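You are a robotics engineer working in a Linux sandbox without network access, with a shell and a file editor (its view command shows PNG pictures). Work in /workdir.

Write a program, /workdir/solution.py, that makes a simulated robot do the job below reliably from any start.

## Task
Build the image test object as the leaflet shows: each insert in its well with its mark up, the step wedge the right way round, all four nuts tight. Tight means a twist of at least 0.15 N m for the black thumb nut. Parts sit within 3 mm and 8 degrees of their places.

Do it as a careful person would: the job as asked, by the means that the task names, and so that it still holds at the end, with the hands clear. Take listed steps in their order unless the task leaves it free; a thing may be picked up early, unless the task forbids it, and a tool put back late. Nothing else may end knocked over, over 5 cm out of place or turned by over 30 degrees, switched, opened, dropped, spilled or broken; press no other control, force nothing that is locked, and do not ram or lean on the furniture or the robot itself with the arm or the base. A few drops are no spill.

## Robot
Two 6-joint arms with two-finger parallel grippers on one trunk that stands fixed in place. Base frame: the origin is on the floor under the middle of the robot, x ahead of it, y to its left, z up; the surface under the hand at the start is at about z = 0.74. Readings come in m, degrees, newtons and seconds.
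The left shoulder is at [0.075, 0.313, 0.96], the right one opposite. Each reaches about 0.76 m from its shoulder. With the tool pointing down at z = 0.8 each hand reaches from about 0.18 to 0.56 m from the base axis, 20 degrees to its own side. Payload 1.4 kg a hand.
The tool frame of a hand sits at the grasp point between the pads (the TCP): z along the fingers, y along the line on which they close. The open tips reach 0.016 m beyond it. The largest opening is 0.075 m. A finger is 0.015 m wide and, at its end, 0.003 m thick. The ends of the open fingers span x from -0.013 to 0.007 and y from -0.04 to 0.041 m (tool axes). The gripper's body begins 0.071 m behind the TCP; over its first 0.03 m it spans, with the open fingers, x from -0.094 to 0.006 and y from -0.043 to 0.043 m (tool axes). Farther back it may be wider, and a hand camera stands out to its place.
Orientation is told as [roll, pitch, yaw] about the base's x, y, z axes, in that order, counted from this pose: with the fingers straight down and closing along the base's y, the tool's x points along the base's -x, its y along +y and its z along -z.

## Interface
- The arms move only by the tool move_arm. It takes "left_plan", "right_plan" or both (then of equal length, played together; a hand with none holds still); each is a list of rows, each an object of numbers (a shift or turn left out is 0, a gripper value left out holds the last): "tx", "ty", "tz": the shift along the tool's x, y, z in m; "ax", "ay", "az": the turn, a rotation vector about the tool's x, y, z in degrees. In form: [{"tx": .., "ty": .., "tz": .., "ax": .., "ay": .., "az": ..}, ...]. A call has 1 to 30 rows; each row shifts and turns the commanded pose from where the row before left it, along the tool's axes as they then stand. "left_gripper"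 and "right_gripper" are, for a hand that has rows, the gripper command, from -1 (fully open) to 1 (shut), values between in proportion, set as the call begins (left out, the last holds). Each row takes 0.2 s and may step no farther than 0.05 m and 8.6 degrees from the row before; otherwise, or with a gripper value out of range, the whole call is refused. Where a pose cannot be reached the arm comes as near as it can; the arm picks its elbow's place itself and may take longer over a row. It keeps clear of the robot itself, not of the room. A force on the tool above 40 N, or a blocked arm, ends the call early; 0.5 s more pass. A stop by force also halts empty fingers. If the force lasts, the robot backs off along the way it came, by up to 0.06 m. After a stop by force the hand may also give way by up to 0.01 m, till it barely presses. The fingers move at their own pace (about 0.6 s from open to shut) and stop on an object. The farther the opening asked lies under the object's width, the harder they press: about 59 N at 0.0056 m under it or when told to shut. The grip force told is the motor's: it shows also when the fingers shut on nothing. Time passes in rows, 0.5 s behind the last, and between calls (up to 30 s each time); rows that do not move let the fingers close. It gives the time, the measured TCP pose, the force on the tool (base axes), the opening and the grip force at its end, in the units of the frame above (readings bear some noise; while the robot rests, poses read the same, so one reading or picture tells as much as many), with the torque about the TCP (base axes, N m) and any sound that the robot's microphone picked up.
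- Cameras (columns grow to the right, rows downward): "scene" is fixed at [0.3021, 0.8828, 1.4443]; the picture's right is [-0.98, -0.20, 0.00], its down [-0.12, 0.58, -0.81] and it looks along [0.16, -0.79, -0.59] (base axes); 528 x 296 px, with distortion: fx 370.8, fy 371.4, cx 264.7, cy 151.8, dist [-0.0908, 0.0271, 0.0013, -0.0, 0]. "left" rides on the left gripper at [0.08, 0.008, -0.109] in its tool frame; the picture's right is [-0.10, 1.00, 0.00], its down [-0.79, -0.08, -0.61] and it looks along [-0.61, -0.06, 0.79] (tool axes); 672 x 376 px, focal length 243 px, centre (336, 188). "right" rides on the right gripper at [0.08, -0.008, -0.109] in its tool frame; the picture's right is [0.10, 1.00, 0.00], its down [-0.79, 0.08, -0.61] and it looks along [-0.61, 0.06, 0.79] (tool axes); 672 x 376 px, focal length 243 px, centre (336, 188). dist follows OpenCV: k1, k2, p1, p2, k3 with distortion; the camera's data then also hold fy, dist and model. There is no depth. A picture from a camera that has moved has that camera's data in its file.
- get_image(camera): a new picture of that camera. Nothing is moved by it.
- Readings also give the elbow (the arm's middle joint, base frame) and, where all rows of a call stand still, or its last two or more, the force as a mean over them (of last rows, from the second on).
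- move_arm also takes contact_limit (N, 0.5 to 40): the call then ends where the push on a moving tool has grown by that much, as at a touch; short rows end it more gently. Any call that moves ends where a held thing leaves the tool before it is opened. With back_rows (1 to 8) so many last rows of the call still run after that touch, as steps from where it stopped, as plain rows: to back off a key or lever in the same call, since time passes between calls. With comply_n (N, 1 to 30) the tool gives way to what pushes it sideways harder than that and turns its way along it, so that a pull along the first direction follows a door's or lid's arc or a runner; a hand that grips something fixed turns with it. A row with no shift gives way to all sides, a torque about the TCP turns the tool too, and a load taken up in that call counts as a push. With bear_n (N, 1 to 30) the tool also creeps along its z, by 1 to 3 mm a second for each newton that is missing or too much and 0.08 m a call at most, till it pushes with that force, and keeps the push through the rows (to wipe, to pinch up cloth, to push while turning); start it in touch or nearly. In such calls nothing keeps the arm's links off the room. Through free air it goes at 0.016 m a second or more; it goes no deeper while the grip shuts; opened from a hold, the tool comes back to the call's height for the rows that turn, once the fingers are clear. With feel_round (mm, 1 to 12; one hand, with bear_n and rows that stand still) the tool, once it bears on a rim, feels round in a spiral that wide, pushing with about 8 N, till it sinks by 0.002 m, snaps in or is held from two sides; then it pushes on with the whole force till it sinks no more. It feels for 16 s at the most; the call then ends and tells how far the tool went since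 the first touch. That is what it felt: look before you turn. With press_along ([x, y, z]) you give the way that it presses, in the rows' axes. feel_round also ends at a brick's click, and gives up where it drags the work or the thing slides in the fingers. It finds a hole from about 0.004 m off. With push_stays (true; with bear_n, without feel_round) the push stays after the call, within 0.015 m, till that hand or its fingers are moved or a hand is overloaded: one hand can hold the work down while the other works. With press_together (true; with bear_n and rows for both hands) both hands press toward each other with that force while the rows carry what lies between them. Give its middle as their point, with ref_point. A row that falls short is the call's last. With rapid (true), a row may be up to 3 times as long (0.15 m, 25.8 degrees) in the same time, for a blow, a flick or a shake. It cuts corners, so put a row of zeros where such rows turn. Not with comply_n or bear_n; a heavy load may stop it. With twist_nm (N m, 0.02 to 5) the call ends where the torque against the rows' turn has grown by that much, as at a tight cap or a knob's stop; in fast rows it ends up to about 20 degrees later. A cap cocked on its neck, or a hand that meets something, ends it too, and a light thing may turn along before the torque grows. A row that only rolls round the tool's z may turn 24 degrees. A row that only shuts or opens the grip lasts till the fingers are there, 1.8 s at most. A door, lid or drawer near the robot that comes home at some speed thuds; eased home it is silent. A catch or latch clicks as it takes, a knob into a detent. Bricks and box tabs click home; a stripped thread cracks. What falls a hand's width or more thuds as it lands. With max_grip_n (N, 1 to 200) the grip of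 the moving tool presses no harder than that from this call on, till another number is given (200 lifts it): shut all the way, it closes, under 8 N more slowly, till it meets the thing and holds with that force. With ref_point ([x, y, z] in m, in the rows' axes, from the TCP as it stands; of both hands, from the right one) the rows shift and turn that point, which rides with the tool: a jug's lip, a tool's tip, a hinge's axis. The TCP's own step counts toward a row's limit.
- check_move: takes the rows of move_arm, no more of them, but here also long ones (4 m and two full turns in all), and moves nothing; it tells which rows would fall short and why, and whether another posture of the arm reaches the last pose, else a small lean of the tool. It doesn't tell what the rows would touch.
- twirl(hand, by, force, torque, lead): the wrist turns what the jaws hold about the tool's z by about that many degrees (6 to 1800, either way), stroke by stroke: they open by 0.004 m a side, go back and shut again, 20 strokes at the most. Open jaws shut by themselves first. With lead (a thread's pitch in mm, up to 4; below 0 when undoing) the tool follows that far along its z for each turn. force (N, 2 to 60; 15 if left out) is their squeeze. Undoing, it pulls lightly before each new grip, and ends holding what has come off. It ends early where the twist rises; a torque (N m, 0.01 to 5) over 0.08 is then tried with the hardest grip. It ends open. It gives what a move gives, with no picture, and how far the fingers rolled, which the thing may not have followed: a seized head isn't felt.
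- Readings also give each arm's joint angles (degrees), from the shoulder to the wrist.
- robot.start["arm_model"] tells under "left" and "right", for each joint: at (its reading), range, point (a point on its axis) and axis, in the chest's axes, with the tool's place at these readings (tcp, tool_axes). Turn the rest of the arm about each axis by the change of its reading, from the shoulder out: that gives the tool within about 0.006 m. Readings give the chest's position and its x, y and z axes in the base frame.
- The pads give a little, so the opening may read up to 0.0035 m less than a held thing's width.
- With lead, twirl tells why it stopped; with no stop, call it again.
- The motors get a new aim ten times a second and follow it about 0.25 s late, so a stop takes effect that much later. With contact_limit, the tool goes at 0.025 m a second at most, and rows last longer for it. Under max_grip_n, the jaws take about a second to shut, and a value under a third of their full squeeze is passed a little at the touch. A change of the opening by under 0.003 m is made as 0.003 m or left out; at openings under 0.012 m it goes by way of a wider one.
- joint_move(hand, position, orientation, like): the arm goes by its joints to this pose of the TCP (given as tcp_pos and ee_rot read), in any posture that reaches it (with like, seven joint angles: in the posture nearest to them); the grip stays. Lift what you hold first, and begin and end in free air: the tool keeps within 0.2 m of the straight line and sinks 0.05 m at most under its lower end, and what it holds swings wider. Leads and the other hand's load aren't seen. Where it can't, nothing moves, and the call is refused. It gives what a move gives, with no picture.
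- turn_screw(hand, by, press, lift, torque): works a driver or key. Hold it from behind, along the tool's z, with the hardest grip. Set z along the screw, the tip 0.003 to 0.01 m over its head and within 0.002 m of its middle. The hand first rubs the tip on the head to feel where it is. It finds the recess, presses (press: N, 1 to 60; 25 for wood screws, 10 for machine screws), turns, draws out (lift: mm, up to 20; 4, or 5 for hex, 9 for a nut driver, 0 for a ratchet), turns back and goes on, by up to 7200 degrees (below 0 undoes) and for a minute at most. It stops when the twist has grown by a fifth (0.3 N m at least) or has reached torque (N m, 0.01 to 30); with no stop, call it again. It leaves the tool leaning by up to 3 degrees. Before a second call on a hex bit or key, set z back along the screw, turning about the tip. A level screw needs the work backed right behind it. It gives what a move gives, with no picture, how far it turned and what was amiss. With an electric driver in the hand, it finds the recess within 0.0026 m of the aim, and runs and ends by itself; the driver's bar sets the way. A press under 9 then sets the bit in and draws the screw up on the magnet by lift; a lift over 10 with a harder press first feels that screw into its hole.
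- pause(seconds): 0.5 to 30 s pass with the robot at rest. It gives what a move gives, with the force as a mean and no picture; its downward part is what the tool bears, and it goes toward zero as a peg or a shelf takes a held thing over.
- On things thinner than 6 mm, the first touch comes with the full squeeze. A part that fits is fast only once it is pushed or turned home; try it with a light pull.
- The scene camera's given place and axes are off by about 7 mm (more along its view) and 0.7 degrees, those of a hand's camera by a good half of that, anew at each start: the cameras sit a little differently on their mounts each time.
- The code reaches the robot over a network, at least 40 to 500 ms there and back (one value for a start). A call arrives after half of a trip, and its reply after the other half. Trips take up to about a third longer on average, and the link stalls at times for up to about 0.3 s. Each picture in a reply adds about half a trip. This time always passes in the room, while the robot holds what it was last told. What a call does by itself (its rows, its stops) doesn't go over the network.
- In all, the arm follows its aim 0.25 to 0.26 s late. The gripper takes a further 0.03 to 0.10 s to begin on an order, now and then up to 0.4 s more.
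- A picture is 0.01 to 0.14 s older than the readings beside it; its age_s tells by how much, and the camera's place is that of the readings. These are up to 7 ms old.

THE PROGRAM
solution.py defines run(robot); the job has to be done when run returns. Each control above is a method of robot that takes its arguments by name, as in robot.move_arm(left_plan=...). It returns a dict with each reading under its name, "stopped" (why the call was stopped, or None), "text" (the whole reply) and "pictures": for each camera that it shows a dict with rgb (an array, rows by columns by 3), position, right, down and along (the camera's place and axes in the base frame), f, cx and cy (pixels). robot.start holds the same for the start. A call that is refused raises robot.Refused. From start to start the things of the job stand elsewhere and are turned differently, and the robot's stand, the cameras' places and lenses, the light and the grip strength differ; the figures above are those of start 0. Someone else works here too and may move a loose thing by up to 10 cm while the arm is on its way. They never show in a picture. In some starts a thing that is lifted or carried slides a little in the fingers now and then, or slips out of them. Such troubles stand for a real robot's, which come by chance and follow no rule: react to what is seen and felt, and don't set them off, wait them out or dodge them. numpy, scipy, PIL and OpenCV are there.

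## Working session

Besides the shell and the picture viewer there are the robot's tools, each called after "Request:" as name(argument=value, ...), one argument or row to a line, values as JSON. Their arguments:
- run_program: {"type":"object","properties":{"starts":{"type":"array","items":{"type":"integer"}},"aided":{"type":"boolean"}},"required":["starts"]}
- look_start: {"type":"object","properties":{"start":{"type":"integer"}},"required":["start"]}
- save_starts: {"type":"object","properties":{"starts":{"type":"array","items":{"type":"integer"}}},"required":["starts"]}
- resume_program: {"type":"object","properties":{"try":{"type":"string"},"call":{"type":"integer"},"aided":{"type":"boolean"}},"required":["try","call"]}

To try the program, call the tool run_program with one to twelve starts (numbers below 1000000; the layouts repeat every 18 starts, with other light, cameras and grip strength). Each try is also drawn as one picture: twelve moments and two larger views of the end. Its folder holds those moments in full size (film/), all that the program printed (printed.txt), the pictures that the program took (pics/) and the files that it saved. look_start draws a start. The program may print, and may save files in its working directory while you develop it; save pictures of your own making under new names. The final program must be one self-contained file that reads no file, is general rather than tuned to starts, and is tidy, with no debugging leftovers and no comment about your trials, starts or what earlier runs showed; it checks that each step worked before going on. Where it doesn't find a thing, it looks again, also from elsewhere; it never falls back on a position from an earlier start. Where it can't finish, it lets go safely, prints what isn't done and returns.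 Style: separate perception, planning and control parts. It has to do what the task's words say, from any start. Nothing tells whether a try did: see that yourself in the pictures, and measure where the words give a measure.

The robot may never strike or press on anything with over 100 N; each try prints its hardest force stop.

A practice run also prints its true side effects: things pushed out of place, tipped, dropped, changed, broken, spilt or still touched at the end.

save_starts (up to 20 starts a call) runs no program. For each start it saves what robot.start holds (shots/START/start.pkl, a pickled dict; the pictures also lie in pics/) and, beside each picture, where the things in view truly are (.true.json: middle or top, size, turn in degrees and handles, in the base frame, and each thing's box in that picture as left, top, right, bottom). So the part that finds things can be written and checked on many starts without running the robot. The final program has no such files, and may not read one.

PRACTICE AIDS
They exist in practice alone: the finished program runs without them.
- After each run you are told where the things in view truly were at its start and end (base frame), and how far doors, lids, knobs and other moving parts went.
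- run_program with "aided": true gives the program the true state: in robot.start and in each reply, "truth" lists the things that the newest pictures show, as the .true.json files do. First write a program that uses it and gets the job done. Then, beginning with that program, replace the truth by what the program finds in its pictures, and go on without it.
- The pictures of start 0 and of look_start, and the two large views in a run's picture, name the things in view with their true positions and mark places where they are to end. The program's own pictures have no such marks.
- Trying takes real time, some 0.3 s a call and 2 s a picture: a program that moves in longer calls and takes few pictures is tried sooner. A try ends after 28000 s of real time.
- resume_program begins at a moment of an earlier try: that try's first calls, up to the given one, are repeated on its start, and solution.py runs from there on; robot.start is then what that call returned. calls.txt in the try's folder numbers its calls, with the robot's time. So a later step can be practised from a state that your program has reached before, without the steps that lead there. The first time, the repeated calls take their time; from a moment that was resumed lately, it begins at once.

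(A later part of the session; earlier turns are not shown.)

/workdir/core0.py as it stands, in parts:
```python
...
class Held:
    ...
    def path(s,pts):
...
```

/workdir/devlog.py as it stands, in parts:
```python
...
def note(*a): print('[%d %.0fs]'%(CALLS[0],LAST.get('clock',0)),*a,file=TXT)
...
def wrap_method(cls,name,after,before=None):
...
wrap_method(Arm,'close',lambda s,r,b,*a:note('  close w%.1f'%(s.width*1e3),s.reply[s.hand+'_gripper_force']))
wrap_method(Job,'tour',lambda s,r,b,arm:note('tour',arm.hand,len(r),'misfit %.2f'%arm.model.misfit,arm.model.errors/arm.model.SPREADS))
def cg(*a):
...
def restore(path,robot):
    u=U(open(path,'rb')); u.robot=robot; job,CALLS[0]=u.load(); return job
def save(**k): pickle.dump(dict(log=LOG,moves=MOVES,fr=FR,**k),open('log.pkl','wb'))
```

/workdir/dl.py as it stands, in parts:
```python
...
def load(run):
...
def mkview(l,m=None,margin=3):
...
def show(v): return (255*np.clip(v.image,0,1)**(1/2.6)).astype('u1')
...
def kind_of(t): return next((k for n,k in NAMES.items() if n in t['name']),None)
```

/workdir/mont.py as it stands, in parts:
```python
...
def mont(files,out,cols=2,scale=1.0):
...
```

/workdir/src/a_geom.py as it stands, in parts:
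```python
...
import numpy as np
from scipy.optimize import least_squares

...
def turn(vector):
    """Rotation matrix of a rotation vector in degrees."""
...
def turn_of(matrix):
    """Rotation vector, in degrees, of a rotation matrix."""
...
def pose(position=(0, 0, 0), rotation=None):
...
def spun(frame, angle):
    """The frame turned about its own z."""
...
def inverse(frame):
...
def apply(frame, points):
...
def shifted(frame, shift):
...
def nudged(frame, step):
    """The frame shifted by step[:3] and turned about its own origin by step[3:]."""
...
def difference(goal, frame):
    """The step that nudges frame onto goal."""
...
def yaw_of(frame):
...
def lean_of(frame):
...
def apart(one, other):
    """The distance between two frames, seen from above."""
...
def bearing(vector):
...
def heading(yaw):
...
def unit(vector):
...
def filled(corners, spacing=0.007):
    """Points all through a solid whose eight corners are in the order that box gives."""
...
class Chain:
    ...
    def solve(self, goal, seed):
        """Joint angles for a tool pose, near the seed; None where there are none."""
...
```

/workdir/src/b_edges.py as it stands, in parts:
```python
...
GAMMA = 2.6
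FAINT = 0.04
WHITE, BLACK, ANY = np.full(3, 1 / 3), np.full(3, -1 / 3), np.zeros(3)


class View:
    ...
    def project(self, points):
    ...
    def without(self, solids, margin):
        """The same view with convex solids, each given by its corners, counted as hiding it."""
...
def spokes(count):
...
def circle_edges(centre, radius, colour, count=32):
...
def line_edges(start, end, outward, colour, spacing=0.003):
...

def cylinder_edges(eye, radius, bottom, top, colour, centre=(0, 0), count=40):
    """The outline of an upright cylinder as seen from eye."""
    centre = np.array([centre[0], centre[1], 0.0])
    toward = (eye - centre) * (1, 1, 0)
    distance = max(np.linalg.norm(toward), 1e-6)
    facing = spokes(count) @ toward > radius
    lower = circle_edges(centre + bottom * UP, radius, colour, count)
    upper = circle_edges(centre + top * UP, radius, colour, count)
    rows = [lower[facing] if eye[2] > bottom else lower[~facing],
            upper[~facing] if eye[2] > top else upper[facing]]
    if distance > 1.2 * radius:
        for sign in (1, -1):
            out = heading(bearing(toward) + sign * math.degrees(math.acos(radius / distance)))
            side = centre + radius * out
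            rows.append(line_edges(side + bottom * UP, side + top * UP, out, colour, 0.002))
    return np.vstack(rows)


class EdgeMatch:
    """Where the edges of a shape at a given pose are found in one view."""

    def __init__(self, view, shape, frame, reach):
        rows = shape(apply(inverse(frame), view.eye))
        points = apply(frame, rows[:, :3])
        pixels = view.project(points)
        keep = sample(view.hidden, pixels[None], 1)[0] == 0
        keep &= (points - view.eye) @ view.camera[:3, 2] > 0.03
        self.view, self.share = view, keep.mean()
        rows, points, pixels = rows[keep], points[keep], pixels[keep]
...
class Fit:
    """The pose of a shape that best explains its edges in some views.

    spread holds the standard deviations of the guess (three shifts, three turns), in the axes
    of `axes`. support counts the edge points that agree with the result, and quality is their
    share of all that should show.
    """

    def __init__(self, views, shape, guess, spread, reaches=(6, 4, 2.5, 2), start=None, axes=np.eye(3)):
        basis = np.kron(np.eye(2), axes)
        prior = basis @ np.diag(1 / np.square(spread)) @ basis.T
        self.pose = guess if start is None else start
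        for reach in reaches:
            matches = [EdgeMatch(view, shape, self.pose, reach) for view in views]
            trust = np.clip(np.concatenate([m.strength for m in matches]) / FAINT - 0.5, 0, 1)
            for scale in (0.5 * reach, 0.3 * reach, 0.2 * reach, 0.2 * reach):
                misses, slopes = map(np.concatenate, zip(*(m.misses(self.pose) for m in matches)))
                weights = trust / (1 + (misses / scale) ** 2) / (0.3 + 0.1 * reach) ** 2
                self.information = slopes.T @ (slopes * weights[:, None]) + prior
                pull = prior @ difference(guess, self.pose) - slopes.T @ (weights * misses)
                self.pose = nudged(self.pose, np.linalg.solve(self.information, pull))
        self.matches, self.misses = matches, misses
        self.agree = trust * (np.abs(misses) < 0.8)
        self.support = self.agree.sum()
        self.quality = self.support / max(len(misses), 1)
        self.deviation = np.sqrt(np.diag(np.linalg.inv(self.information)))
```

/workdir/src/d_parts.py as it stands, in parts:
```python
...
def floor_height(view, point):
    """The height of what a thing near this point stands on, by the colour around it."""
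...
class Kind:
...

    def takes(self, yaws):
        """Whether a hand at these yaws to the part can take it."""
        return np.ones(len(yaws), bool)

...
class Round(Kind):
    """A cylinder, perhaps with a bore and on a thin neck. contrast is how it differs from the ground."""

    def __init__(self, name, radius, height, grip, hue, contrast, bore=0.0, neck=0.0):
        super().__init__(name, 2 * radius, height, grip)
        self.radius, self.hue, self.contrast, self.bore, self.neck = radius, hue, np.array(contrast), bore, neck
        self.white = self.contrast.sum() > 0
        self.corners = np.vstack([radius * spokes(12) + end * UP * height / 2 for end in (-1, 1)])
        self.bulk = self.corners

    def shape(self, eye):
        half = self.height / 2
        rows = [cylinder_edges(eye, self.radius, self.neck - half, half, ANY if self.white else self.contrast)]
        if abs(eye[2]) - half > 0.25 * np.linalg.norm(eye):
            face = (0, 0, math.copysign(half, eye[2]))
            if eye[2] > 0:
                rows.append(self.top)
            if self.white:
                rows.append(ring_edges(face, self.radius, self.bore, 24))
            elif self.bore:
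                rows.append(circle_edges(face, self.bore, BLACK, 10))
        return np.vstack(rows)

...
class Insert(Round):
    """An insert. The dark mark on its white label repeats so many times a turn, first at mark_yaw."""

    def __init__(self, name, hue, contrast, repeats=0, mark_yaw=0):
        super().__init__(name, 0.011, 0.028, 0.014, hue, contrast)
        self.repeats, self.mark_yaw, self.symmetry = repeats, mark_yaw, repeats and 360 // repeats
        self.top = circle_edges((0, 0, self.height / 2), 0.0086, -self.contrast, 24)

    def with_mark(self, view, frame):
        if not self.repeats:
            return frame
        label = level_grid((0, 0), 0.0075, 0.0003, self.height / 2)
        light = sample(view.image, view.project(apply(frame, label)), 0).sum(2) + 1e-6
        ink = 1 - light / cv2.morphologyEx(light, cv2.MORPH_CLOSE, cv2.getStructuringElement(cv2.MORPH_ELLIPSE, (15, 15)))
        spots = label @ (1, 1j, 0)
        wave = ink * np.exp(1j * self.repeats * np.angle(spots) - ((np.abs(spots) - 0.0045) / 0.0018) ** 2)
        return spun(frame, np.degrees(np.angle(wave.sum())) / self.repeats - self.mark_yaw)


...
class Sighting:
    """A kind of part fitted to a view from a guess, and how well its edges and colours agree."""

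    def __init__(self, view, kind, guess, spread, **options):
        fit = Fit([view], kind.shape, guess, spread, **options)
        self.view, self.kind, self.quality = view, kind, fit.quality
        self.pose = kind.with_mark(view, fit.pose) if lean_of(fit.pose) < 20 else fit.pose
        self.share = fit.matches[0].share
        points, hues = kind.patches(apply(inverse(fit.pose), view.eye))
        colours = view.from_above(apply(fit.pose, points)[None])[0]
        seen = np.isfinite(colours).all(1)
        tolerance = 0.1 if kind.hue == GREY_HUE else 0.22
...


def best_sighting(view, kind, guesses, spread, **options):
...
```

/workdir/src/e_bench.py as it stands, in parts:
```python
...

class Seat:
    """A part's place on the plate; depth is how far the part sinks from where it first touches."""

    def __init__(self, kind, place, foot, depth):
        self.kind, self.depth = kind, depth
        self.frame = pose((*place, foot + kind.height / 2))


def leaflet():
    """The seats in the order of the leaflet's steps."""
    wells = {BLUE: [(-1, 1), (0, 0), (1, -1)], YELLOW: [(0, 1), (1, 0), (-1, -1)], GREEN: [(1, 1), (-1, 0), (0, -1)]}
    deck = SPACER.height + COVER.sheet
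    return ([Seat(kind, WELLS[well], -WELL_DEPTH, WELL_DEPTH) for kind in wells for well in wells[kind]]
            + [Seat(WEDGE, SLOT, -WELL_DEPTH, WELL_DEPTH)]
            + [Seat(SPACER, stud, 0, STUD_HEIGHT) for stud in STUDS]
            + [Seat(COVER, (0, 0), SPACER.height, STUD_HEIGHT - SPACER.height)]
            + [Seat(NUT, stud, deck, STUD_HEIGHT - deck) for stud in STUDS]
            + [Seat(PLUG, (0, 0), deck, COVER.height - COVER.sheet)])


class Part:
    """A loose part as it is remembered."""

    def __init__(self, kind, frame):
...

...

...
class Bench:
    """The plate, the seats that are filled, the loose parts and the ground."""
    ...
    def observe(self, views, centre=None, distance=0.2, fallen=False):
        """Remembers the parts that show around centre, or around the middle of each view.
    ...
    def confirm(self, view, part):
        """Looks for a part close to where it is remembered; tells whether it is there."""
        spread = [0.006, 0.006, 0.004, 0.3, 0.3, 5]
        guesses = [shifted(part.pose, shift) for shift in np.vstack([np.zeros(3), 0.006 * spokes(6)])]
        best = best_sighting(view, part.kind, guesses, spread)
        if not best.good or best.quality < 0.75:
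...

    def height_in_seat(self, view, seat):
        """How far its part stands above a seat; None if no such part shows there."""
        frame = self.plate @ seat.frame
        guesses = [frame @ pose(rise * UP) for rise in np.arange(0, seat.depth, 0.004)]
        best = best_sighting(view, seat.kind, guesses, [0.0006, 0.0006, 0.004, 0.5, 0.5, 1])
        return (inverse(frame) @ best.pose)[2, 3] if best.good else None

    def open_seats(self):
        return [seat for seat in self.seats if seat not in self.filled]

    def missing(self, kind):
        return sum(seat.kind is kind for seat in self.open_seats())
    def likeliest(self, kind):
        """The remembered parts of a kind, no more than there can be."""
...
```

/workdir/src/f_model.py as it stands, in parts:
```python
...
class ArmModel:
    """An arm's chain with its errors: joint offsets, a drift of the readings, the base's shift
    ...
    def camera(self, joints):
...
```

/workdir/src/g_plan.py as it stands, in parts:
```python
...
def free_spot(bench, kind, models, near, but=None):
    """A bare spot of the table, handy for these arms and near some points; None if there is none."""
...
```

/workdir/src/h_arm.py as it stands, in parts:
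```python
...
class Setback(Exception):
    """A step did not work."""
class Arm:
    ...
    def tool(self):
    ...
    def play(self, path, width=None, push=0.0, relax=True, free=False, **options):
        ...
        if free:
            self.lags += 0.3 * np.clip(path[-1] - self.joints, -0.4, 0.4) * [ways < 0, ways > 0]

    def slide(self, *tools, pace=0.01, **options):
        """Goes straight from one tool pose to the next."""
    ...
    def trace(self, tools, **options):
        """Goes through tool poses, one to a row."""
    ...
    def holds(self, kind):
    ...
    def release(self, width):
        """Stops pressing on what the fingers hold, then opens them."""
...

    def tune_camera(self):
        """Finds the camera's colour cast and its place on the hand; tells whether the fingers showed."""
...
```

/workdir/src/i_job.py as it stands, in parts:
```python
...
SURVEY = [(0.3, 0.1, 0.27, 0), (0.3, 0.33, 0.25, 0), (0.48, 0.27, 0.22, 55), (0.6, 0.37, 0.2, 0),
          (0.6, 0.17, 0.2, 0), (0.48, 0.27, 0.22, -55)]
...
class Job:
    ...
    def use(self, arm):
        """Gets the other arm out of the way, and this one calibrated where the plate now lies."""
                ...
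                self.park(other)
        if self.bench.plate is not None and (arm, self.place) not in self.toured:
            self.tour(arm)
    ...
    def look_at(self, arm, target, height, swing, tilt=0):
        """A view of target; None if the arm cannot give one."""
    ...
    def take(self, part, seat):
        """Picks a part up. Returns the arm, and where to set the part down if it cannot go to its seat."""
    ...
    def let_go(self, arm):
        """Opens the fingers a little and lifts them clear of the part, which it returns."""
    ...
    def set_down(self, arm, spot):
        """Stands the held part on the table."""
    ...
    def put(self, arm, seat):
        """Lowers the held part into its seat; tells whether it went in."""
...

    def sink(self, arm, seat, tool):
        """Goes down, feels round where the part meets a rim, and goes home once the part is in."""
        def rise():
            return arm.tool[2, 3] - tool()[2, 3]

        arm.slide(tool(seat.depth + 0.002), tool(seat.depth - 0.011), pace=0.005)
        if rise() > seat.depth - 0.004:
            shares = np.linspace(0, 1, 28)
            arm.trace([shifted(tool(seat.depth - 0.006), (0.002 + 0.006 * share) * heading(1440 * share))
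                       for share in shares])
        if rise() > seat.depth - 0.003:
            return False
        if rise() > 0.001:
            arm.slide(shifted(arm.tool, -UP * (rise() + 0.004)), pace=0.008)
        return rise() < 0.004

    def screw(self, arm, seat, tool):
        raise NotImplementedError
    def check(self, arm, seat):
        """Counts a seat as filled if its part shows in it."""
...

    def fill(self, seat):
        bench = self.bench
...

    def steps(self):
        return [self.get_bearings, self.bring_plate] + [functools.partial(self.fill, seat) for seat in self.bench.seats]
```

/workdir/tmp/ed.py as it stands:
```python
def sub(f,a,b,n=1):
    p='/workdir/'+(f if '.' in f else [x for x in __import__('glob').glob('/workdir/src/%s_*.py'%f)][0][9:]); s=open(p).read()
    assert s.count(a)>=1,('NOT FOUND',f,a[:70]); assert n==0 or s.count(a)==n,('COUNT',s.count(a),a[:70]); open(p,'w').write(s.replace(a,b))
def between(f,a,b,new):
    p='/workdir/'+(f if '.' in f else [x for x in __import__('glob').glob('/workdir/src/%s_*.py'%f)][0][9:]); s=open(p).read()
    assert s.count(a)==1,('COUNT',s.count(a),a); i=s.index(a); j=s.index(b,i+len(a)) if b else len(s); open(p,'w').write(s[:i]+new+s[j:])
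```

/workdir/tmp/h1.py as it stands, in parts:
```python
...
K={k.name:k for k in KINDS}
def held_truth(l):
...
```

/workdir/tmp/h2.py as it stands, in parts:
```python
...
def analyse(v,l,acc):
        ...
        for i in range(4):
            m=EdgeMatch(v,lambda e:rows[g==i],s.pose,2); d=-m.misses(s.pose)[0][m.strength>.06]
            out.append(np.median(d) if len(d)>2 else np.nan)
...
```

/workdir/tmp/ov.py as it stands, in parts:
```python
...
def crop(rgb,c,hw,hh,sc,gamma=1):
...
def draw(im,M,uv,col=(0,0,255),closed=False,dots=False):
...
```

```bash
cd /workdir/tmp; python3 - <<'E'
from ed import *
between('b','def cylinder_edges','\n\nclass EdgeMatch','''def cylinder_edges(eye, radius, bottom, top, fillet, colour, count=40):
    """The outline of an upright cylinder with rounded rims, as seen from eye."""
    out, rows = spokes(count), []
    facing = out @ eye > radius
    for height, side in ((bottom + fillet, -1), (top - fillet, 1)):
        rim = circle_edges(height * UP, radius - fillet, colour, count)
        rise = eye[2] - height
        rim[:, :3] += fillet * unit(out * rise - np.outer(out @ eye - radius, UP)) * np.sign(rise)
        rows.append(rim[facing == (side * rise < 0)])
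    distance = math.hypot(*eye[:2])
    for sign in (1, -1) if distance > 1.2 * radius else ():
        out = heading(bearing(eye) + sign * math.degrees(math.acos(radius / distance)))
        rows.append(line_edges(radius * out + bottom * UP, radius * out + top * UP, out, colour, 0.002))
    return np.vstack(rows)
''')
between('b','        basis = np.kron','        self.matches, self.misses','''        basis = np.kron(np.eye(2), axes)
        prior = block_diag(basis @ np.diag(1 / np.square(spread)) @ basis.T, EDGE_BIAS ** -2)
        self.pose = guess if start is None else start
        for reach in reaches:
            matches = [EdgeMatch(view, shape, self.pose, reach) for view in views]
            trust = np.clip(np.concatenate([m.strength for m in matches]) / FAINT - 0.5, 0, 1)
            for scale in (0.5 * reach, 0.3 * reach, 0.2 * reach, 0.2 * reach):
                misses, slopes = map(np.concatenate, zip(*(m.misses(self.pose) for m in matches)))
                slopes = np.c_[slopes, np.ones(len(slopes))]
                weights = trust / (1 + (misses / scale) ** 2) / (0.3 + 0.1 * reach) ** 2
                information = slopes.T @ (slopes * weights[:, None]) + prior
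                pull = prior[:, :6] @ difference(guess, self.pose) - slopes.T @ (weights * misses)
                self.pose = nudged(self.pose, np.linalg.solve(information, pull))
''')
sub('b','np.sqrt(np.diag(np.linalg.inv(self.information)))','np.sqrt(np.diag(np.linalg.inv(information)))[:6]')
sub('b','FAINT = 0.04\n','FAINT = 0.04\nEDGE_BIAS = 0.15\n')
sub('b','''    share of all that should show.
''','''    share of all that should show. All edges may seem shifted outward alike, by about EDGE_BIAS px.
''')
sub('a','from scipy.optimize','from scipy.linalg import block_diag\nfrom scipy.optimize')
sub('d','''        rows = [cylinder_edges(eye, self.radius, self.neck - half, half, ANY if self.white else self.contrast)]
''','''        rows = [cylinder_edges(eye, self.radius, self.neck - half, half, self.fillet,
                               ANY if self.white else self.contrast)]
''')
sub('d','''contrast is how it differs from the ground."""

''','''contrast is how it differs from the ground."""

    fillet = 0.0006

''')
sub('d','''first at mark_yaw."""

''','''first at mark_yaw."""

    fillet = 0.0012

''')
sub('d','0.0086, -self.contrast','0.0085, -self.contrast')
between('d','    def __init__(self, view, kind, guess, spread','        self.view, self.kind','''    def __init__(self, view, kind, guess, spread, above=-1.0, **options):
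        def shape(eye):
            rows = kind.shape(eye)
            return rows[rows[:, 2] > above]

        fit = Fit([view], shape, guess, spread, **options)
''')
sub('d','seen = np.isfinite(colours).all(1)','seen = np.isfinite(colours).all(1) & (points[:, 2] > above)')
sub('d','''and how well its edges and colours agree."""''','''and how well its edges and colours agree.

    Only what lies above a height in the part's frame is taken to show.
    """''')
between('e','    def height_in_seat','    def open_seats','''    def height_in_seat(self, view, seat):
        """How far its part stands above a seat; None if no such part shows there."""
        frame, kind = self.plate @ seat.frame, seat.kind
        others = [(self.plate @ other.frame, other.kind) for other in self.filled if other.kind is not COVER]
        view = view.without([apply(place, other.corners) for place, other in others if kind not in (COVER, NUT, PLUG)
                             and apart(place, view.camera) < apart(frame, view.camera) - 0.01], 1)
        best = best_sighting(view, kind, [frame @ pose(rise * UP) for rise in np.arange(0, seat.depth, 0.004)],
                             [0.0005, 0.0005, 0.004, 0.5, 0.5, 1], above=seat.sunk - kind.height / 2)
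        return (inverse(frame) @ best.pose)[2, 3] if best.good else None

''')
between('e','class Seat:','class Part:','''class Seat:
    """A part's place on the plate. depth is how far the part goes down from where it first touches,
    and sunk how much of it is then hidden in a hollow."""

    def __init__(self, kind, place, foot, depth, hollow=False):
        self.kind, self.depth, self.sunk = kind, depth, depth + 0.001 if hollow else -0.001
        self.frame = pose((*place, foot + kind.height / 2))


def leaflet():
    """The seats in the order of the leaflet's steps."""
    wells = {BLUE: [(-1, 1), (0, 0), (1, -1)], YELLOW: [(0, 1), (1, 0), (-1, -1)], GREEN: [(1, 1), (-1, 0), (0, -1)]}
    deck = SPACER.height + COVER.sheet
    return ([Seat(kind, WELLS[well], -WELL_DEPTH, WELL_DEPTH, True) for kind in wells for well in wells[kind]]
            + [Seat(WEDGE, SLOT, -WELL_DEPTH, WELL_DEPTH, True)]
            + [Seat(SPACER, stud, 0, STUD_HEIGHT) for stud in STUDS]
            + [Seat(COVER, (0, 0), SPACER.height, STUD_HEIGHT - SPACER.height)]
            + [Seat(NUT, stud, deck, STUD_HEIGHT - deck) for stud in STUDS]
            + [Seat(PLUG, (0, 0), deck, COVER.height - COVER.sheet, True)])


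''')
between('e','        spread = [0.006, 0.006, 0.004','        best = best_sighting(view, part.kind, guesses, spread)','''        spread, guess = [0.006, 0.006, 0.001, 0.3, 0.3, 5], part.kind.grounded(view, part.pose)
        guesses = [shifted(guess, shift) for shift in np.vstack([np.zeros(3), 0.006 * spokes(6)])]
''')
sub('d','''    def takes(self, yaws):
        """Whether a hand''','''    def grounded(self, view, frame):
        """The frame lowered or raised till the part rests on what is under it."""
        return shifted(frame, UP * (floor_height(view, frame[:3, 3]) - apply(frame, self.corners)[:, 2].min()))

    def takes(self, yaws):
        """Whether a hand''')
E
cd ..; ./r h2 019 2>&1 | grep -v Warn; cat > tmp/h3.py <<'E'
from dl import *
from h1 import held_truth,K
for run in sys.argv[1:]:
  D=load(run); B=Bench(); L=D['log']
  for i,l in enumerate(L):
    v=mkview(l)
    if l['held'] and l.get('grip2') is not None:
        P=held_truth(l); k=K[l['held']]
        if P is None or not L[i-1]['tag'].startswith('look<take'): continue
        # redo confirm and in-hand
        p0=L[i-1]; T=[t for t in p0['truth'] if kind_of(t) is k]; mv=[m for m in D['fr'] if 'slide<take' in m['t'] and m['h']==l['h']]
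        m=ArmModel(D['start'],l['h']); 
        ax=turn((0,0,bearing(l['tool'][:3,1])-90)); out=''
        for dz in (0,):
            g=l['tool']@l['grip']
            s=Sighting(v,k,g,[.002,.0006,.0015,.5,2,3],axes=ax); s2=Sighting(v,k,g,[.01,.0006,.01,.5,2,3],axes=ax)
            print(l['call'],l['held'][:6],'prior',(g[:3,3]-P[:3,3])@ax*1e3,'fit',(s.pose[:3,3]-P[:3,3])@ax*1e3,'loose',(s2.pose[:3,3]-P[:3,3])@ax*1e3,'q%.2f'%s.quality,turn_of(s.pose[:3,:3]@g[:3,:3].T)@ax)
    if l['tag'].startswith('look<check'):
        B.plate=l['fit']; B.filled=[B.seats[j] for j in l['filled']]; import e_bench
        o=[]; e_bench.best_sighting=lambda *a,**k:(o.append(best_sighting(*a,**k)),o[-1])[1]
        h=B.height_in_seat(v,B.filled[-1]); print('      check',l['call'],h and round(h*1e3,1),'q%.2f c%.2f s%.2f'%(o[0].quality,o[0].colour,o[0].share))
E
./r h3 019
```

```text
019 z [ 0.1  0.6 -0.1  0.1 -1.3  0.8]
    blue i 4 foot,side,top,label px; range; depth% [ -0.04  -0.14   0.5   -0.02 191.88   0.36] sd0.2
    green  5 foot,side,top,label px; range; depth% [ -0.01  -0.17   0.38  -0.02 178.16   0.08] sd0.2
    yellow 3 foot,side,top,label px; range; depth% [  0.17  -0.14   1.58  -0.25 187.01  -1.38] sd0.6
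```

```bash
cd /workdir/tmp; python3 - <<'E'
from ed import *
sub('d','''            if eye[2] > 0:
                rows.append(self.top)
''','''            if eye[2] > 0 and len(self.top):
                rows = [rows[0][rows[0][:, 2] < half - self.fillet], self.top]
''')
E
cd ..; sed -i "s/'look<take'/'take'/; s/'look<check'/'check'/" tmp/h3.py; ./r h2 019 2>&1 | grep -v Warn; ./r h3 018 019
```

```text
Traceback (most recent call last):
  File "<string>", line 1, in <module>
    import sys; sys.path.insert(0,'/workdir'); sys.argv=sys.argv[1:]; exec(open('tmp/'+sys.argv[0]+'.py').read())
                                                                      ~~~~^^^^^^^^^^^^^^^^^^^^^^^^^^^^^^^^^^^^^^^
  File "<string>", line 39, in <module>
  File "<string>", line 24, in analyse
  File "/workdir/src/b_edges.py", line 131, in __init__
    keep = sample(view.hidden, pixels[None], 1)[0] == 0
           ~~~~~~^^^^^^^^^^^^^^^^^^^^^^^^^^^^^^
  File "/workdir/src/b_edges.py", line 66, in sample
    grid = pixels.reshape(-1, pixels.shape[-2], 2).astype(np.float32)
           ~~~~~~~~~~~~~~^^^^^^^^^^^^^^^^^^^^^^^^^
ValueError: cannot reshape array of size 0 into shape (0,2)Traceback (most recent call last):
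  File "<string>", line 1, in <module>
    import sys; sys.path.insert(0,'/workdir'); sys.argv=sys.argv[1:]; exec(open('tmp/'+sys.argv[0]+'.py').read())
                                                                      ~~~~^^^^^^^^^^^^^^^^^^^^^^^^^^^^^^^^^^^^^^^
  File "<string>", line 11, in <module>
KeyError: 'fr'
```

```bash
cd /workdir; python3 - <<'E'
import sys; sys.path.insert(0,'tmp')
from ed import *
sub('tmp/h2.py','''            m=EdgeMatch''','''            if not (g==i).any(): out.append(np.nan); continue
            m=EdgeMatch''')
sub('tmp/h3.py',"; mv=[m for m in D['fr'] if 'slide<take' in m['t'] and m['h']==l['h']]","")
E
./r h2 019 2>&1 | grep -v "Warn\|nanmean"; ./r h3 018 019
```

```text
019 z [ 0.  -0.   0.5 -0.   0.1 -1.2  0.6]
    blue i 5 foot,side,top,label px; range; depth% [ -0.1   -0.15    nan   0.   185.31   0.76] sd0.1
    green  7 foot,side,top,label px; range; depth% [ -0.12  -0.19    nan  -0.02 166.74   0.48] sd0.2
    yellow 4 foot,side,top,label px; range; depth% [  0.23  -0.22    nan  -0.28 195.68  -0.79] sd0.5
77 blue i prior [ 1.1  -0.12 -4.1 ] fit [ 1.86 -0.35 -2.32] loose [ 1.06 -0.25 -1.15] q0.78 [-0.07  0.16 -1.37]
      check 91 -0.2 q0.89 c0.89 s0.95
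97 blue i prior [ 3.19 -0.78 -2.63] fit [ 3.09 -1.03 -2.67] loose [ 3.12 -1.03 -2.66] q0.95 [0.16 1.27 2.42]
      check 104 -0.5 q0.87 c0.94 s1.00
77 blue i prior [ 1.39 -0.13 -3.24] fit [ 1.57 -0.28 -2.26] loose [ 1.1  -0.23 -1.51] q0.89 [ 0.08  0.14 -0.15]
      check 84 0.1 q0.95 c0.94 s1.00
90 blue i prior [ 2.35 -0.64 -2.66] fit [ 2.57 -0.85 -2.68] loose [ 2.65 -0.85 -2.71] q0.92 [0.09 1.31 0.96]
      check 96 -0.8 q0.95 c0.89 s1.00
102 blue i prior [ 1.58 -1.09 -2.22] fit [ 2.04 -1.31 -2.51] loose [ 2.1  -1.3  -2.54] q0.95 [ 0.18  0.77 -0.26]
      check 113 -0.5 q0.92 c0.93 s1.00
119 yellow prior [-1.16 -0.28  0.82] fit [-0.34 -0.35 -0.28] loose [ 0.43 -0.45 -1.56] q0.76 [0.53 0.57 0.84]
      check 126 -1.4 q0.76 c0.98 s1.00
132 yellow prior [ 1.22  0.21 -2.15] fit [ 0.94  0.07 -2.17] loose [ 0.97  0.08 -2.18] q0.91 [ 0.13  0.97 -0.03]
      check 140 -1.1 q0.74 c0.97 s1.00
```

```bash
cd /workdir; cat > tmp/h4.py <<'E'
from dl import *
from h1 import held_truth,K
ims=[]
for run in sys.argv[1:]:
  D=load(run); L=D['log']
  for i,l in enumerate(L):
    if l['held'] and l.get('grip2') is not None:
        P=held_truth(l); k=K[l['held']]; v=mkview(l)
        if P is None: continue
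        g=l['tool']@l['grip2']; ray=unit(g[:3,3]-v.eye); ax=np.c_[ray,unit(np.cross(UP,ray)),unit(np.cross(ray,np.cross(UP,ray)))]
        g0=pose(g[:3,3]+ray*((P[:3,3]-g[:3,3])@ray),np.eye(3))
        s=Sighting(v,k,g0,[1e-5,.002,.002,.3,.3,.3],axes=ax)
        rows=k.shape(apply(inverse(s.pose),v.eye)); r=np.hypot(rows[:,0],rows[:,1]); gg=np.where(abs(rows[:,5])>.5,1,np.where(rows[:,2]>0,2,0)); out=[]
        im,M=crop(show(v),v.project(s.pose[:3,3]),30,42,6)
        for j in range(3):
            m=EdgeMatch(v,lambda e:rows[gg==j],s.pose,2); d=-m.misses(s.pose)[0][m.strength>.06]; out.append(np.median(d) if len(d)>2 else np.nan)
            draw(im,M,m.found,(0,255,0),dots=True); draw(im,M,v.project(apply(s.pose,m.local)),(0,0,255),dots=True)
        ims.append(im); print(l['call'],k.name[:4],'tilt %d'%(180-lean_of(l['tool'])),'foot side label',np.array(out),'range %.0f'%(s.range*1e3))
mont(ims[:8],'tmp/m.png',4,1)
E
./r h4 019 018
```

```text
77 blue tilt 0 foot side label [-0.34   nan -0.1 ] range 146
90 blue tilt 30 foot side label [-0.48 -0.35 -0.38] range 143
102 blue tilt 19 foot side label [-0.63 -0.12 -0.31] range 143
107 blue tilt 19 foot side label [-0.41 -0.09 -0.4 ] range 142
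119 yell tilt 0 foot side label [ 0.   -0.2  -0.41] range 150
132 yell tilt 19 foot side label [-0.2  -0.02 -0.41] range 143
77 blue tilt 0 foot side label [-0.34   nan -0.12] range 143
97 blue tilt 29 foot side label [-0.58 -0.39 -0.34] range 142
```

View /workdir/tmp/m.png

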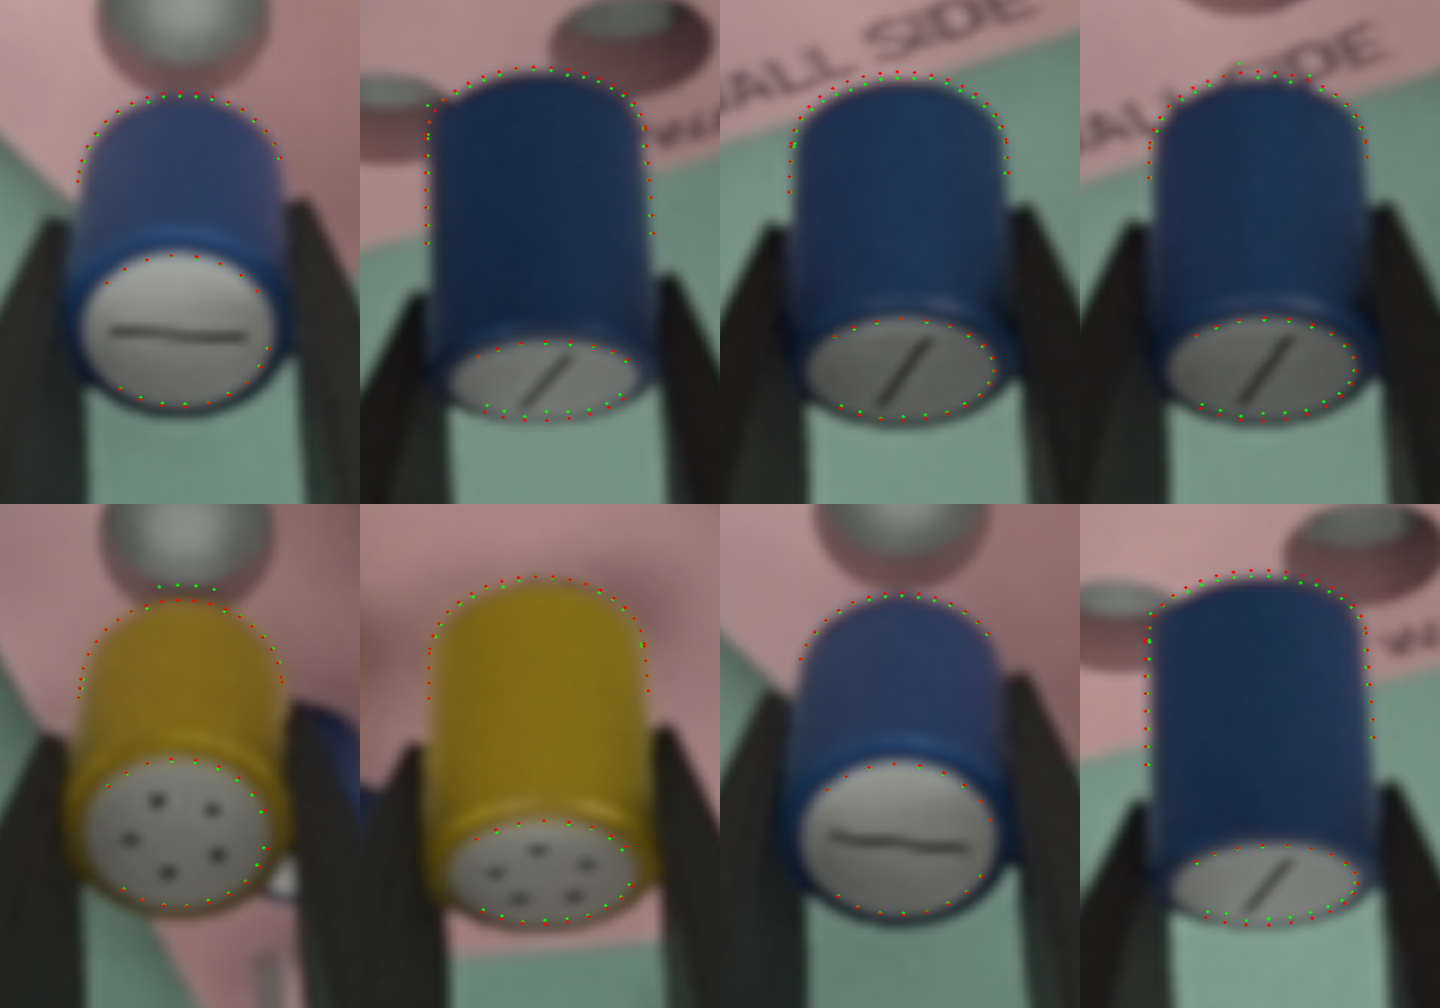

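```bash
cd /workdir/tmp; python3 - <<'E'
from ed import *
between('i','    def sink(self','    def screw','''    def sink(self, arm, seat, tool):
        """Goes down, feels round where the part meets a rim, and goes home once the part is in."""
        def rise():
            return arm.tool[2, 3] - tool()[2, 3]

        arm.slide(tool(seat.depth + 0.001), tool(seat.depth - 0.013), pace=0.005)
        if rise() > seat.depth - 0.005:
            arm.lower_held(np.clip(rise() - seat.depth, -0.004, 0.004))
            arm.trace([shifted(tool(seat.depth - 0.008), 0.006 * share * heading(1440 * share))
                       for share in np.linspace(0, 1, 30)])
        if rise() > seat.depth - 0.004:
            return False
        if rise() > 0.001:
            arm.slide(shifted(arm.tool, -UP * (rise() + 0.004)), pace=0.008)
        return rise() < 0.004

''')
sub('h','''    def tune_camera''','''    def lower_held(self, drop):
        """Takes the held part to hang that much lower, along the line of sight that pictures leave open."""
        frame = self.tool @ self.grip
        sight = frame[:3, 3] - self.model.camera(self.joints)[:3, 3]
        self.grip = inverse(self.tool) @ shifted(frame, sight * drop / -sight[2])

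    def tune_camera''')
sub('h','self.lags += 0.3 *','self.lags += 0.5 *')
sub('devlog.py',"wrap_method(Job,'tour'","wrap_method(Arm,'lower_held',lambda s,r,b,d:note('  CONTACT',s.held.kind.name,'%.1f'%(d*1e3)))\nwrap_method(Job,'tour'")
E
cd ..; cat > lg <<'E'
#!/bin/sh
# lg RUN [grep-pattern]: compact dev log
for f in /workdir/runs/$1*/dev.txt; do echo "== $f"; grep -v "tour<\|release\|<let_go\|Trace\|File\|\^\^\|~~" $f | grep -E "${2:-.}" | sed 's/<fill//; s/  */ /g; s/\[ /[/g; s/ \]/]/g; s/ insert//' | cut -c1-${3:-150}; done
E
chmod +x lg; echo '{"run":"019","ck":6,"stop":17}' > tmp/cfg.json; tail -1 runs/019*/calls.txt
```

```text
140 281.7 s get_image
```

Request:
resume_program(
  try="019_start0",
  call=126,
  aided=true,
)

```text
start 0: the program ran to its end; ended at 274 s after 12 calls; force stops 0; side effects: none; picture: runs/020_start0/film.png
truly, at the start (base frame, m): pink insert plate middle [0.534, 0.039, 0.766], turned 111.0 degrees; blue fibre insert middle [0.545, 0.29, 0.758], turned -90.0 degrees; yellow speck insert middle [0.649, 0.356, 0.758], turned -90.0 degrees; green mass insert middle [0.597, 0.224, 0.758], turned -90.0 degrees; green mass insert middle [0.649, 0.29, 0.758], turned -90.0 degrees; blue fibre insert middle [0.597, 0.356, 0.758], turned -90.0 degrees; yellow speck insert middle [0.545, 0.224, 0.758], turned -90.0 degrees; yellow speck insert middle [0.597, 0.29, 0.758], turned -90.0 degrees; green mass insert middle [0.545, 0.356, 0.758], turned -90.0 degrees; blue fibre insert middle [0.649, 0.224, 0.758], turned -90.0 degrees; step wedge middle [0.441, 0.254, 0.758], turned 0.0 degrees; clear cover plate middle [0.545, -0.176, 0.753], turned 0.0 degrees; red contrast plug middle [0.282, -0.231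, 0.751], turned 0.0 degrees; white spacer middle [0.493, 0.356, 0.753], turned -90.0 degrees; white spacer middle [0.493, 0.29, 0.753], turned -90.0 degrees; white spacer middle [0.493, 0.224, 0.753], turned -90.0 degrees
truly, at the end (base frame, m): pink insert plate middle [0.355, -0.005, 0.766], turned 101.0 degrees; yellow speck insert middle [0.649, 0.356, 0.758], turned -90.0 degrees; green mass insert middle [0.597, 0.224, 0.758], turned -90.0 degrees; green mass insert middle [0.649, 0.29, 0.758], turned -90.0 degrees; blue fibre insert middle [0.388, 0.023, 0.764], turned -78.0 degrees; yellow speck insert middle [0.321, -0.028, 0.764], turned -114.0 degrees; yellow speck insert middle [0.351, 0.017, 0.764], turned 174.0 degrees; green mass insert middle [0.545, 0.356, 0.758], turned -90.0 degrees; blue fibre insert middle [0.358, -0.021, 0.764], turned -79.0 degrees; step wedge middle [0.441, 0.254, 0.758], turned 0.0 degrees; clear cover plate middle [0.545, -0.176, 0.753], turned 0.0 degrees; red contrast plug middle [0.282, -0.231, 0.751], turned 0.0 degrees; white spacer middle [0.493, 0.356, 0.753], turned -90.0 degrees; white spacer middle [0.493, 0.29, 0.753], turned -90.0 degrees; white spacer middle [0.493, 0.224, 0.753], turned -90.0 degrees; white spacer middle [0.441, 0.356, 0.753], turned -90.0 degrees
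FAILED AttributeError("'Seat' object has no attribute 'sunk'")
```

```bash
cd /workdir/tmp; python3 - <<'E'
from ed import *
sub('devlog.py',"job,CALLS[0]=u.load(); return job","""job,CALLS[0]=u.load(); b=job.bench; n=[b.seats.index(x) for x in b.filled]; b.seats=leaflet(); b.filled=[b.seats[i] for i in n]; return job""")
E
```

```text
(no output)
```

Request:
resume_program(
  try="019_start0",
  call=126,
  aided=true,
)

```text
start 0: the program ran to its end; ended at 382 s after 63 calls; force stops 0; side effects: none; picture: runs/021_start0/film.png
truly, at the start (base frame, m): pink insert plate middle [0.534, 0.039, 0.766], turned 111.0 degrees; blue fibre insert middle [0.545, 0.29, 0.758], turned -90.0 degrees; yellow speck insert middle [0.649, 0.356, 0.758], turned -90.0 degrees; green mass insert middle [0.597, 0.224, 0.758], turned -90.0 degrees; green mass insert middle [0.649, 0.29, 0.758], turned -90.0 degrees; blue fibre insert middle [0.597, 0.356, 0.758], turned -90.0 degrees; yellow speck insert middle [0.545, 0.224, 0.758], turned -90.0 degrees; yellow speck insert middle [0.597, 0.29, 0.758], turned -90.0 degrees; green mass insert middle [0.545, 0.356, 0.758], turned -90.0 degrees; blue fibre insert middle [0.649, 0.224, 0.758], turned -90.0 degrees; step wedge middle [0.441, 0.254, 0.758], turned 0.0 degrees; clear cover plate middle [0.545, -0.176, 0.753], turned 0.0 degrees; red contrast plug middle [0.282, -0.231, 0.751], turned 0.0 degrees; white spacer middle [0.493, 0.356, 0.753], turned -90.0 degrees; white spacer middle [0.493, 0.29, 0.753], turned -90.0 degrees; white spacer middle [0.493, 0.224, 0.753], turned -90.0 degrees
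truly, at the end (base frame, m): pink insert plate middle [0.355, -0.005, 0.766], turned 101.0 degrees; blue fibre insert middle [0.328, -0.066, 0.764], turned 99.0 degrees; yellow speck insert middle [0.404, -0.052, 0.764], turned -114.0 degrees; green mass insert middle [0.314, 0.009, 0.764], turned -168.0 degrees; green mass insert middle [0.396, -0.014, 0.764], turned -168.0 degrees; blue fibre insert middle [0.388, 0.023, 0.764], turned -78.0 degrees; yellow speck insert middle [0.321, -0.028, 0.764], turned -114.0 degrees; yellow speck insert middle [0.351, 0.016, 0.764], turned 174.0 degrees; green mass insert middle [0.366, -0.059, 0.764], turned 119.0 degrees; blue fibre insert middle [0.358, -0.021, 0.764], turned -79.0 degrees; step wedge middle [0.458, 0.229, 0.758], turned 1.0 degrees; clear cover plate middle [0.545, -0.176, 0.753], turned 0.0 degrees; red contrast plug middle [0.282, -0.231, 0.751], turned 0.0 degrees; white spacer middle [0.493, 0.356, 0.753], turned -90.0 degrees; white spacer middle [0.493, 0.29, 0.753], turned -90.0 degrees; white spacer middle [0.493, 0.224, 0.753], turned -90.0 degrees
FAILED Setback('the step wedge is not where it was')
```

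```bash
cd /workdir; ./lg 021 "CONTACT|height|held|sink|Setback|Error|confirm|grasp|STOP|SOUND"
```

```text
== /workdir/runs/021_start0/dev.txt
[126 0s] grasp yellow [58.4 31. 76.1] ('L', 20, False)
[128 254s] confirm yellow True d [1.4 -1.1 -2.3 0.2 0.3 0.2] err [-11.3 19.2 0.3]
[132 264s] held q0.91 c1.00 s0.65 d [0.1 -0. 0.8 -0.1 1. 0.4]
[134 269s] move slide<sink<put 7 miss [0.1 0.1 2. 0.2 -0.1 0.] w20.8 z779.7
[138 273s] height 0.0 q0.89 c0.97 s1.00 true [-0.6 -0.1 0. 1.]
[138 273s] grasp yellow [64.1 37.9 75.6] ('L', 30, False)
[140 279s] confirm yellow True d [-4. -4.9 2.8 -0. 0.2 -0.5] err [-12.5 17.9 1.3]
[144 289s] held q0.92 c1.00 s0.72 d [-1. -0.1 1. -0.5 0.1 -0.4]
[146 294s] move slide<sink<put 8 miss [0.2 -0.8 2.2 -0.1 -0. 0.] w21.1 z781.8
[150 298s] height -0.1 q0.79 c0.95 s1.00 true [-1.5 -1.1 0. 1.]
[150 298s] grasp green [58.7 24.6 75.7] ('L', 20, False)
[152 304s] confirm green True d [-0.9 -3.5 0.8 0.1 -0. 0.] err [-10.4 18.1 -0.3]
[156 313s] held q0.90 c0.98 s0.74 d [-0.2 -0.2 1.2 -0.1 0.3 0.]
[158 319s] move slide<sink<put 7 miss [-0.3 -0.8 1.8 -0.3 0. 0.] w21.1 z783.6
[162 322s] height -0.4 q0.89 c0.88 s1.00 true [-0.4 -0.4 0. 0.]
[162 322s] grasp green [53.4 37.6 75.7] ('L', 0, False)
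[164 330s] confirm green True d [-0.8 -2.5 0.2 0.1 0. 0.] err [-12.2 17.9 -0.5]
[169 342s] held q0.94 c0.88 s0.49 d [-0.5 -0.1 -0.4 -0.1 -0.2 -0.]
[171 348s] move slide<sink<put 8 miss [0.1 -0.7 2.1 -0.4 -0.1 -0.2] w20.8 z777.8
[175 352s] height 0.3 q0.92 c0.80 s1.00 true [-1.1 -0.5 0. -0.]
[175 352s] grasp green [64. 31.2 75.7] ('L', 30, False)
[177 358s] confirm green True d [-2. -3.8 1.1 0.2 -0. 0.] err [-10.8 17.9 -0.2]
[181 368s] held q0.92 c0.96 s0.75 d [-1.5 -0.1 1.5 -0.3 1.1 0.1]
[183 373s] move slide<sink<put 7 miss [0.7 -0.7 1.8 -0. 0.1 -0.] w21.1 z780.7
[187 377s] height -0.2 q0.89 c0.94 s1.00 true [-0.7 -0.5 0. 0.]
[187 377s] grasp step wedge [43. 27.4 75.7] ('L', 0, False)
[189 381s] confirm step wedge False d [0. 0. 0. 0. 0. 0.] err [-28.3 44.8 -1.]
 raise Setback(f"the {kind.name} is not where it was")
h_arm.Setback: the step wedge is not where it was
```

```bash
cd /workdir/tmp; python3 - <<'E'
from ed import *
between('i','    def fill(self, seat):','    def steps','''    def search(self, kind, near):
        """Looks for parts of a kind till none is missing: around a point, then all over the table."""
        bench, arms = self.bench, sorted(self.arms.values(), key=lambda arm: arm.model.distance(near))
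        stops = [(arms[0], near * (1, 1, 0) + UP * TABLE, 0.19, swing) for swing in (0, 60, -60)]
        stops += [(arm, np.array([x, arm.model.side * y, TABLE]), height - 0.03, swing + 20)
                  for arm in arms for x, y, height, swing in SURVEY]
        for arm, target, height, swing in stops:
            if len(bench.likeliest(kind)) == bench.missing(kind):
                return
            view = self.look_at(self.use(arm), target, height, swing)
            if view:
                bench.observe([view], fallen=True)

    def recover(self, kind):
        """After a setback: frees the hand, and finds the part in question again."""
        arm = self.active
        near = arm.tool[:3, 3]
        if arm.held and arm.holds(arm.held.kind):
            spot = free_spot(self.bench, kind, [arm.model], [near])
            self.set_down(arm, spun(spot, yaw_of(arm.tool @ arm.grip)))
        else:
            arm.release(max(arm.width, kind.width + LEAVING))
            arm.slide(shifted(arm.tool, UP * 0.03))
        self.search(kind, near)

    def fill(self, seat):
        bench = self.bench
        for _ in range(8):
            try:
                self.search(seat.kind, WORK_CENTRE) if not bench.likeliest(seat.kind) else None
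                part = min(bench.likeliest(seat.kind), key=lambda part: apart(part.pose, bench.plate))
                arm, spot = self.take(part, seat)
                if spot is not None:
                    self.set_down(arm, spot)
                elif self.put(arm, seat):
                    self.let_go(arm)
                    return self.check(arm, seat)
                else:
                    raise Setback(f"the {seat.kind.name} did not go in")
            except Setback as setback:
                print(f"Trying again: {setback}.")
                self.recover(seat.kind)
        raise Setback(f"the {seat.kind.name} could not be put in")

''')
sub('i','''        if self.bench.plate is not None and (arm''','''        self.active = arm
        if self.bench.plate is not None and (arm''')
sub('devlog.py',"wrap_method(Job,'tour'","""wrap_method(Job,'search',lambda s,r,b,k,n:note('searched',k.name,[(p.pose[:3,3]*100,round(lean_of(p.pose)),round(p.evidence)) for p in s.bench.likeliest(k)]))
i_job.print=lambda *a:(note('PRINT',*a),print(*a))
wrap_method(Job,'tour'""")
E
cd ..; echo '{"run":"021","ck":11,"stop":17}' > tmp/cfg.json; grep CHECK runs/021*/dev.txt | tail -1
```

```text
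[187 377s] CHECKPOINT 11 call 187 cpu 5
```

Request:
resume_program(
  try="021_start0",
  call=187,
  aided=true,
)

```text
start 0: the program ran to its end; ended at 407 s after 22 calls; force stops 0; side effects: none; picture: runs/022_start0/film.png
truly, at the start (base frame, m): pink insert plate middle [0.534, 0.039, 0.766], turned 111.0 degrees; blue fibre insert middle [0.545, 0.29, 0.758], turned -90.0 degrees; yellow speck insert middle [0.649, 0.356, 0.758], turned -90.0 degrees; green mass insert middle [0.597, 0.224, 0.758], turned -90.0 degrees; green mass insert middle [0.649, 0.29, 0.758], turned -90.0 degrees; blue fibre insert middle [0.597, 0.356, 0.758], turned -90.0 degrees; yellow speck insert middle [0.545, 0.224, 0.758], turned -90.0 degrees; yellow speck insert middle [0.597, 0.29, 0.758], turned -90.0 degrees; green mass insert middle [0.545, 0.356, 0.758], turned -90.0 degrees; blue fibre insert middle [0.649, 0.224, 0.758], turned -90.0 degrees; step wedge middle [0.441, 0.254, 0.758], turned 0.0 degrees; clear cover plate middle [0.545, -0.176, 0.753], turned 0.0 degrees; red contrast plug middle [0.282, -0.231, 0.751], turned 0.0 degrees; white spacer middle [0.493, 0.356, 0.753], turned -90.0 degrees; white spacer middle [0.493, 0.29, 0.753], turned -90.0 degrees; white spacer middle [0.493, 0.224, 0.753], turned -90.0 degrees
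truly, at the end (base frame, m): pink insert plate middle [0.355, -0.005, 0.766], turned 101.0 degrees; blue fibre insert middle [0.328, -0.066, 0.764], turned 99.0 degrees; yellow speck insert middle [0.404, -0.052, 0.764], turned -114.0 degrees; green mass insert middle [0.314, 0.009, 0.764], turned -168.0 degrees; green mass insert middle [0.396, -0.014, 0.764], turned -168.0 degrees; blue fibre insert middle [0.388, 0.023, 0.764], turned -78.0 degrees; yellow speck insert middle [0.321, -0.028, 0.764], turned -114.0 degrees; yellow speck insert middle [0.351, 0.016, 0.764], turned 174.0 degrees; green mass insert middle [0.366, -0.059, 0.764], turned 119.0 degrees; blue fibre insert middle [0.358, -0.021, 0.764], turned -79.0 degrees; step wedge middle [0.458, 0.229, 0.758], turned 1.0 degrees; clear cover plate middle [0.545, -0.176, 0.753], turned 0.0 degrees; red contrast plug middle [0.282, -0.231, 0.751], turned 0.0 degrees; white spacer middle [0.493, 0.356, 0.753], turned -90.0 degrees; white spacer middle [0.493, 0.29, 0.753], turned -90.0 degrees; white spacer middle [0.493, 0.224, 0.753], turned -90.0 degrees
Trying again: the step wedge is not where it was.
Trying again: the step wedge is out of reach.
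Trying again: the step wedge is out of reach.
Trying again: the step wedge is out of reach.
Trying again: the step wedge is out of reach.
Trying again: the step wedge is out of reach.
Trying again: the step wedge is out of reach.
FAILED Setback('the left arm does not reach there')
```

```bash
cd /workdir; ./lg 022 "CONTACT|height|held|sink|Setback|Error|confirm|grasp|STOP|SOUND|search|PRINT|close"
```

```text
== /workdir/runs/022_start0/dev.txt
[187 0s] grasp step wedge [43. 27.4 75.7] ('L', 0, False)
[189 381s] confirm step wedge False d [0. 0. 0. 0. 0. 0.] err [-28.3 44.8 -1.]
[189 381s] PRINT Trying again: the step wedge is not where it was.
[192 386s] searched step wedge [(array([69. , -2.4, 75.2]), 0, 22)]
[192 386s] grasp step wedge [69. -2.4 75.2] None
[192 386s] PRINT Trying again: the step wedge is out of reach.
[195 390s] searched step wedge [(array([69. , -2.4, 75.2]), 0, 22)]
[195 390s] grasp step wedge [69. -2.4 75.2] None
[195 390s] PRINT Trying again: the step wedge is out of reach.
[198 393s] searched step wedge [(array([69. , -2.4, 75.2]), 0, 22)]
[198 393s] grasp step wedge [69. -2.4 75.2] None
[198 393s] PRINT Trying again: the step wedge is out of reach.
[201 397s] searched step wedge [(array([69. , -2.4, 75.2]), 0, 22)]
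[201 397s] grasp step wedge [69. -2.4 75.2] None
[201 397s] PRINT Trying again: the step wedge is out of reach.
[204 401s] searched step wedge [(array([69. , -2.4, 75.2]), 0, 22)]
[204 401s] grasp step wedge [69. -2.4 75.2] None
[204 401s] PRINT Trying again: the step wedge is out of reach.
[207 405s] searched step wedge [(array([69. , -2.4, 75.2]), 0, 22)]
[207 405s] grasp step wedge [69. -2.4 75.2] None
[207 405s] PRINT Trying again: the step wedge is out of reach.
 raise Setback(f"the {kind.name} is out of reach")
h_arm.Setback: the step wedge is out of reach
 raise Setback(f"the {self.hand} arm does not reach there")
h_arm.Setback: the left arm does not reach there
```

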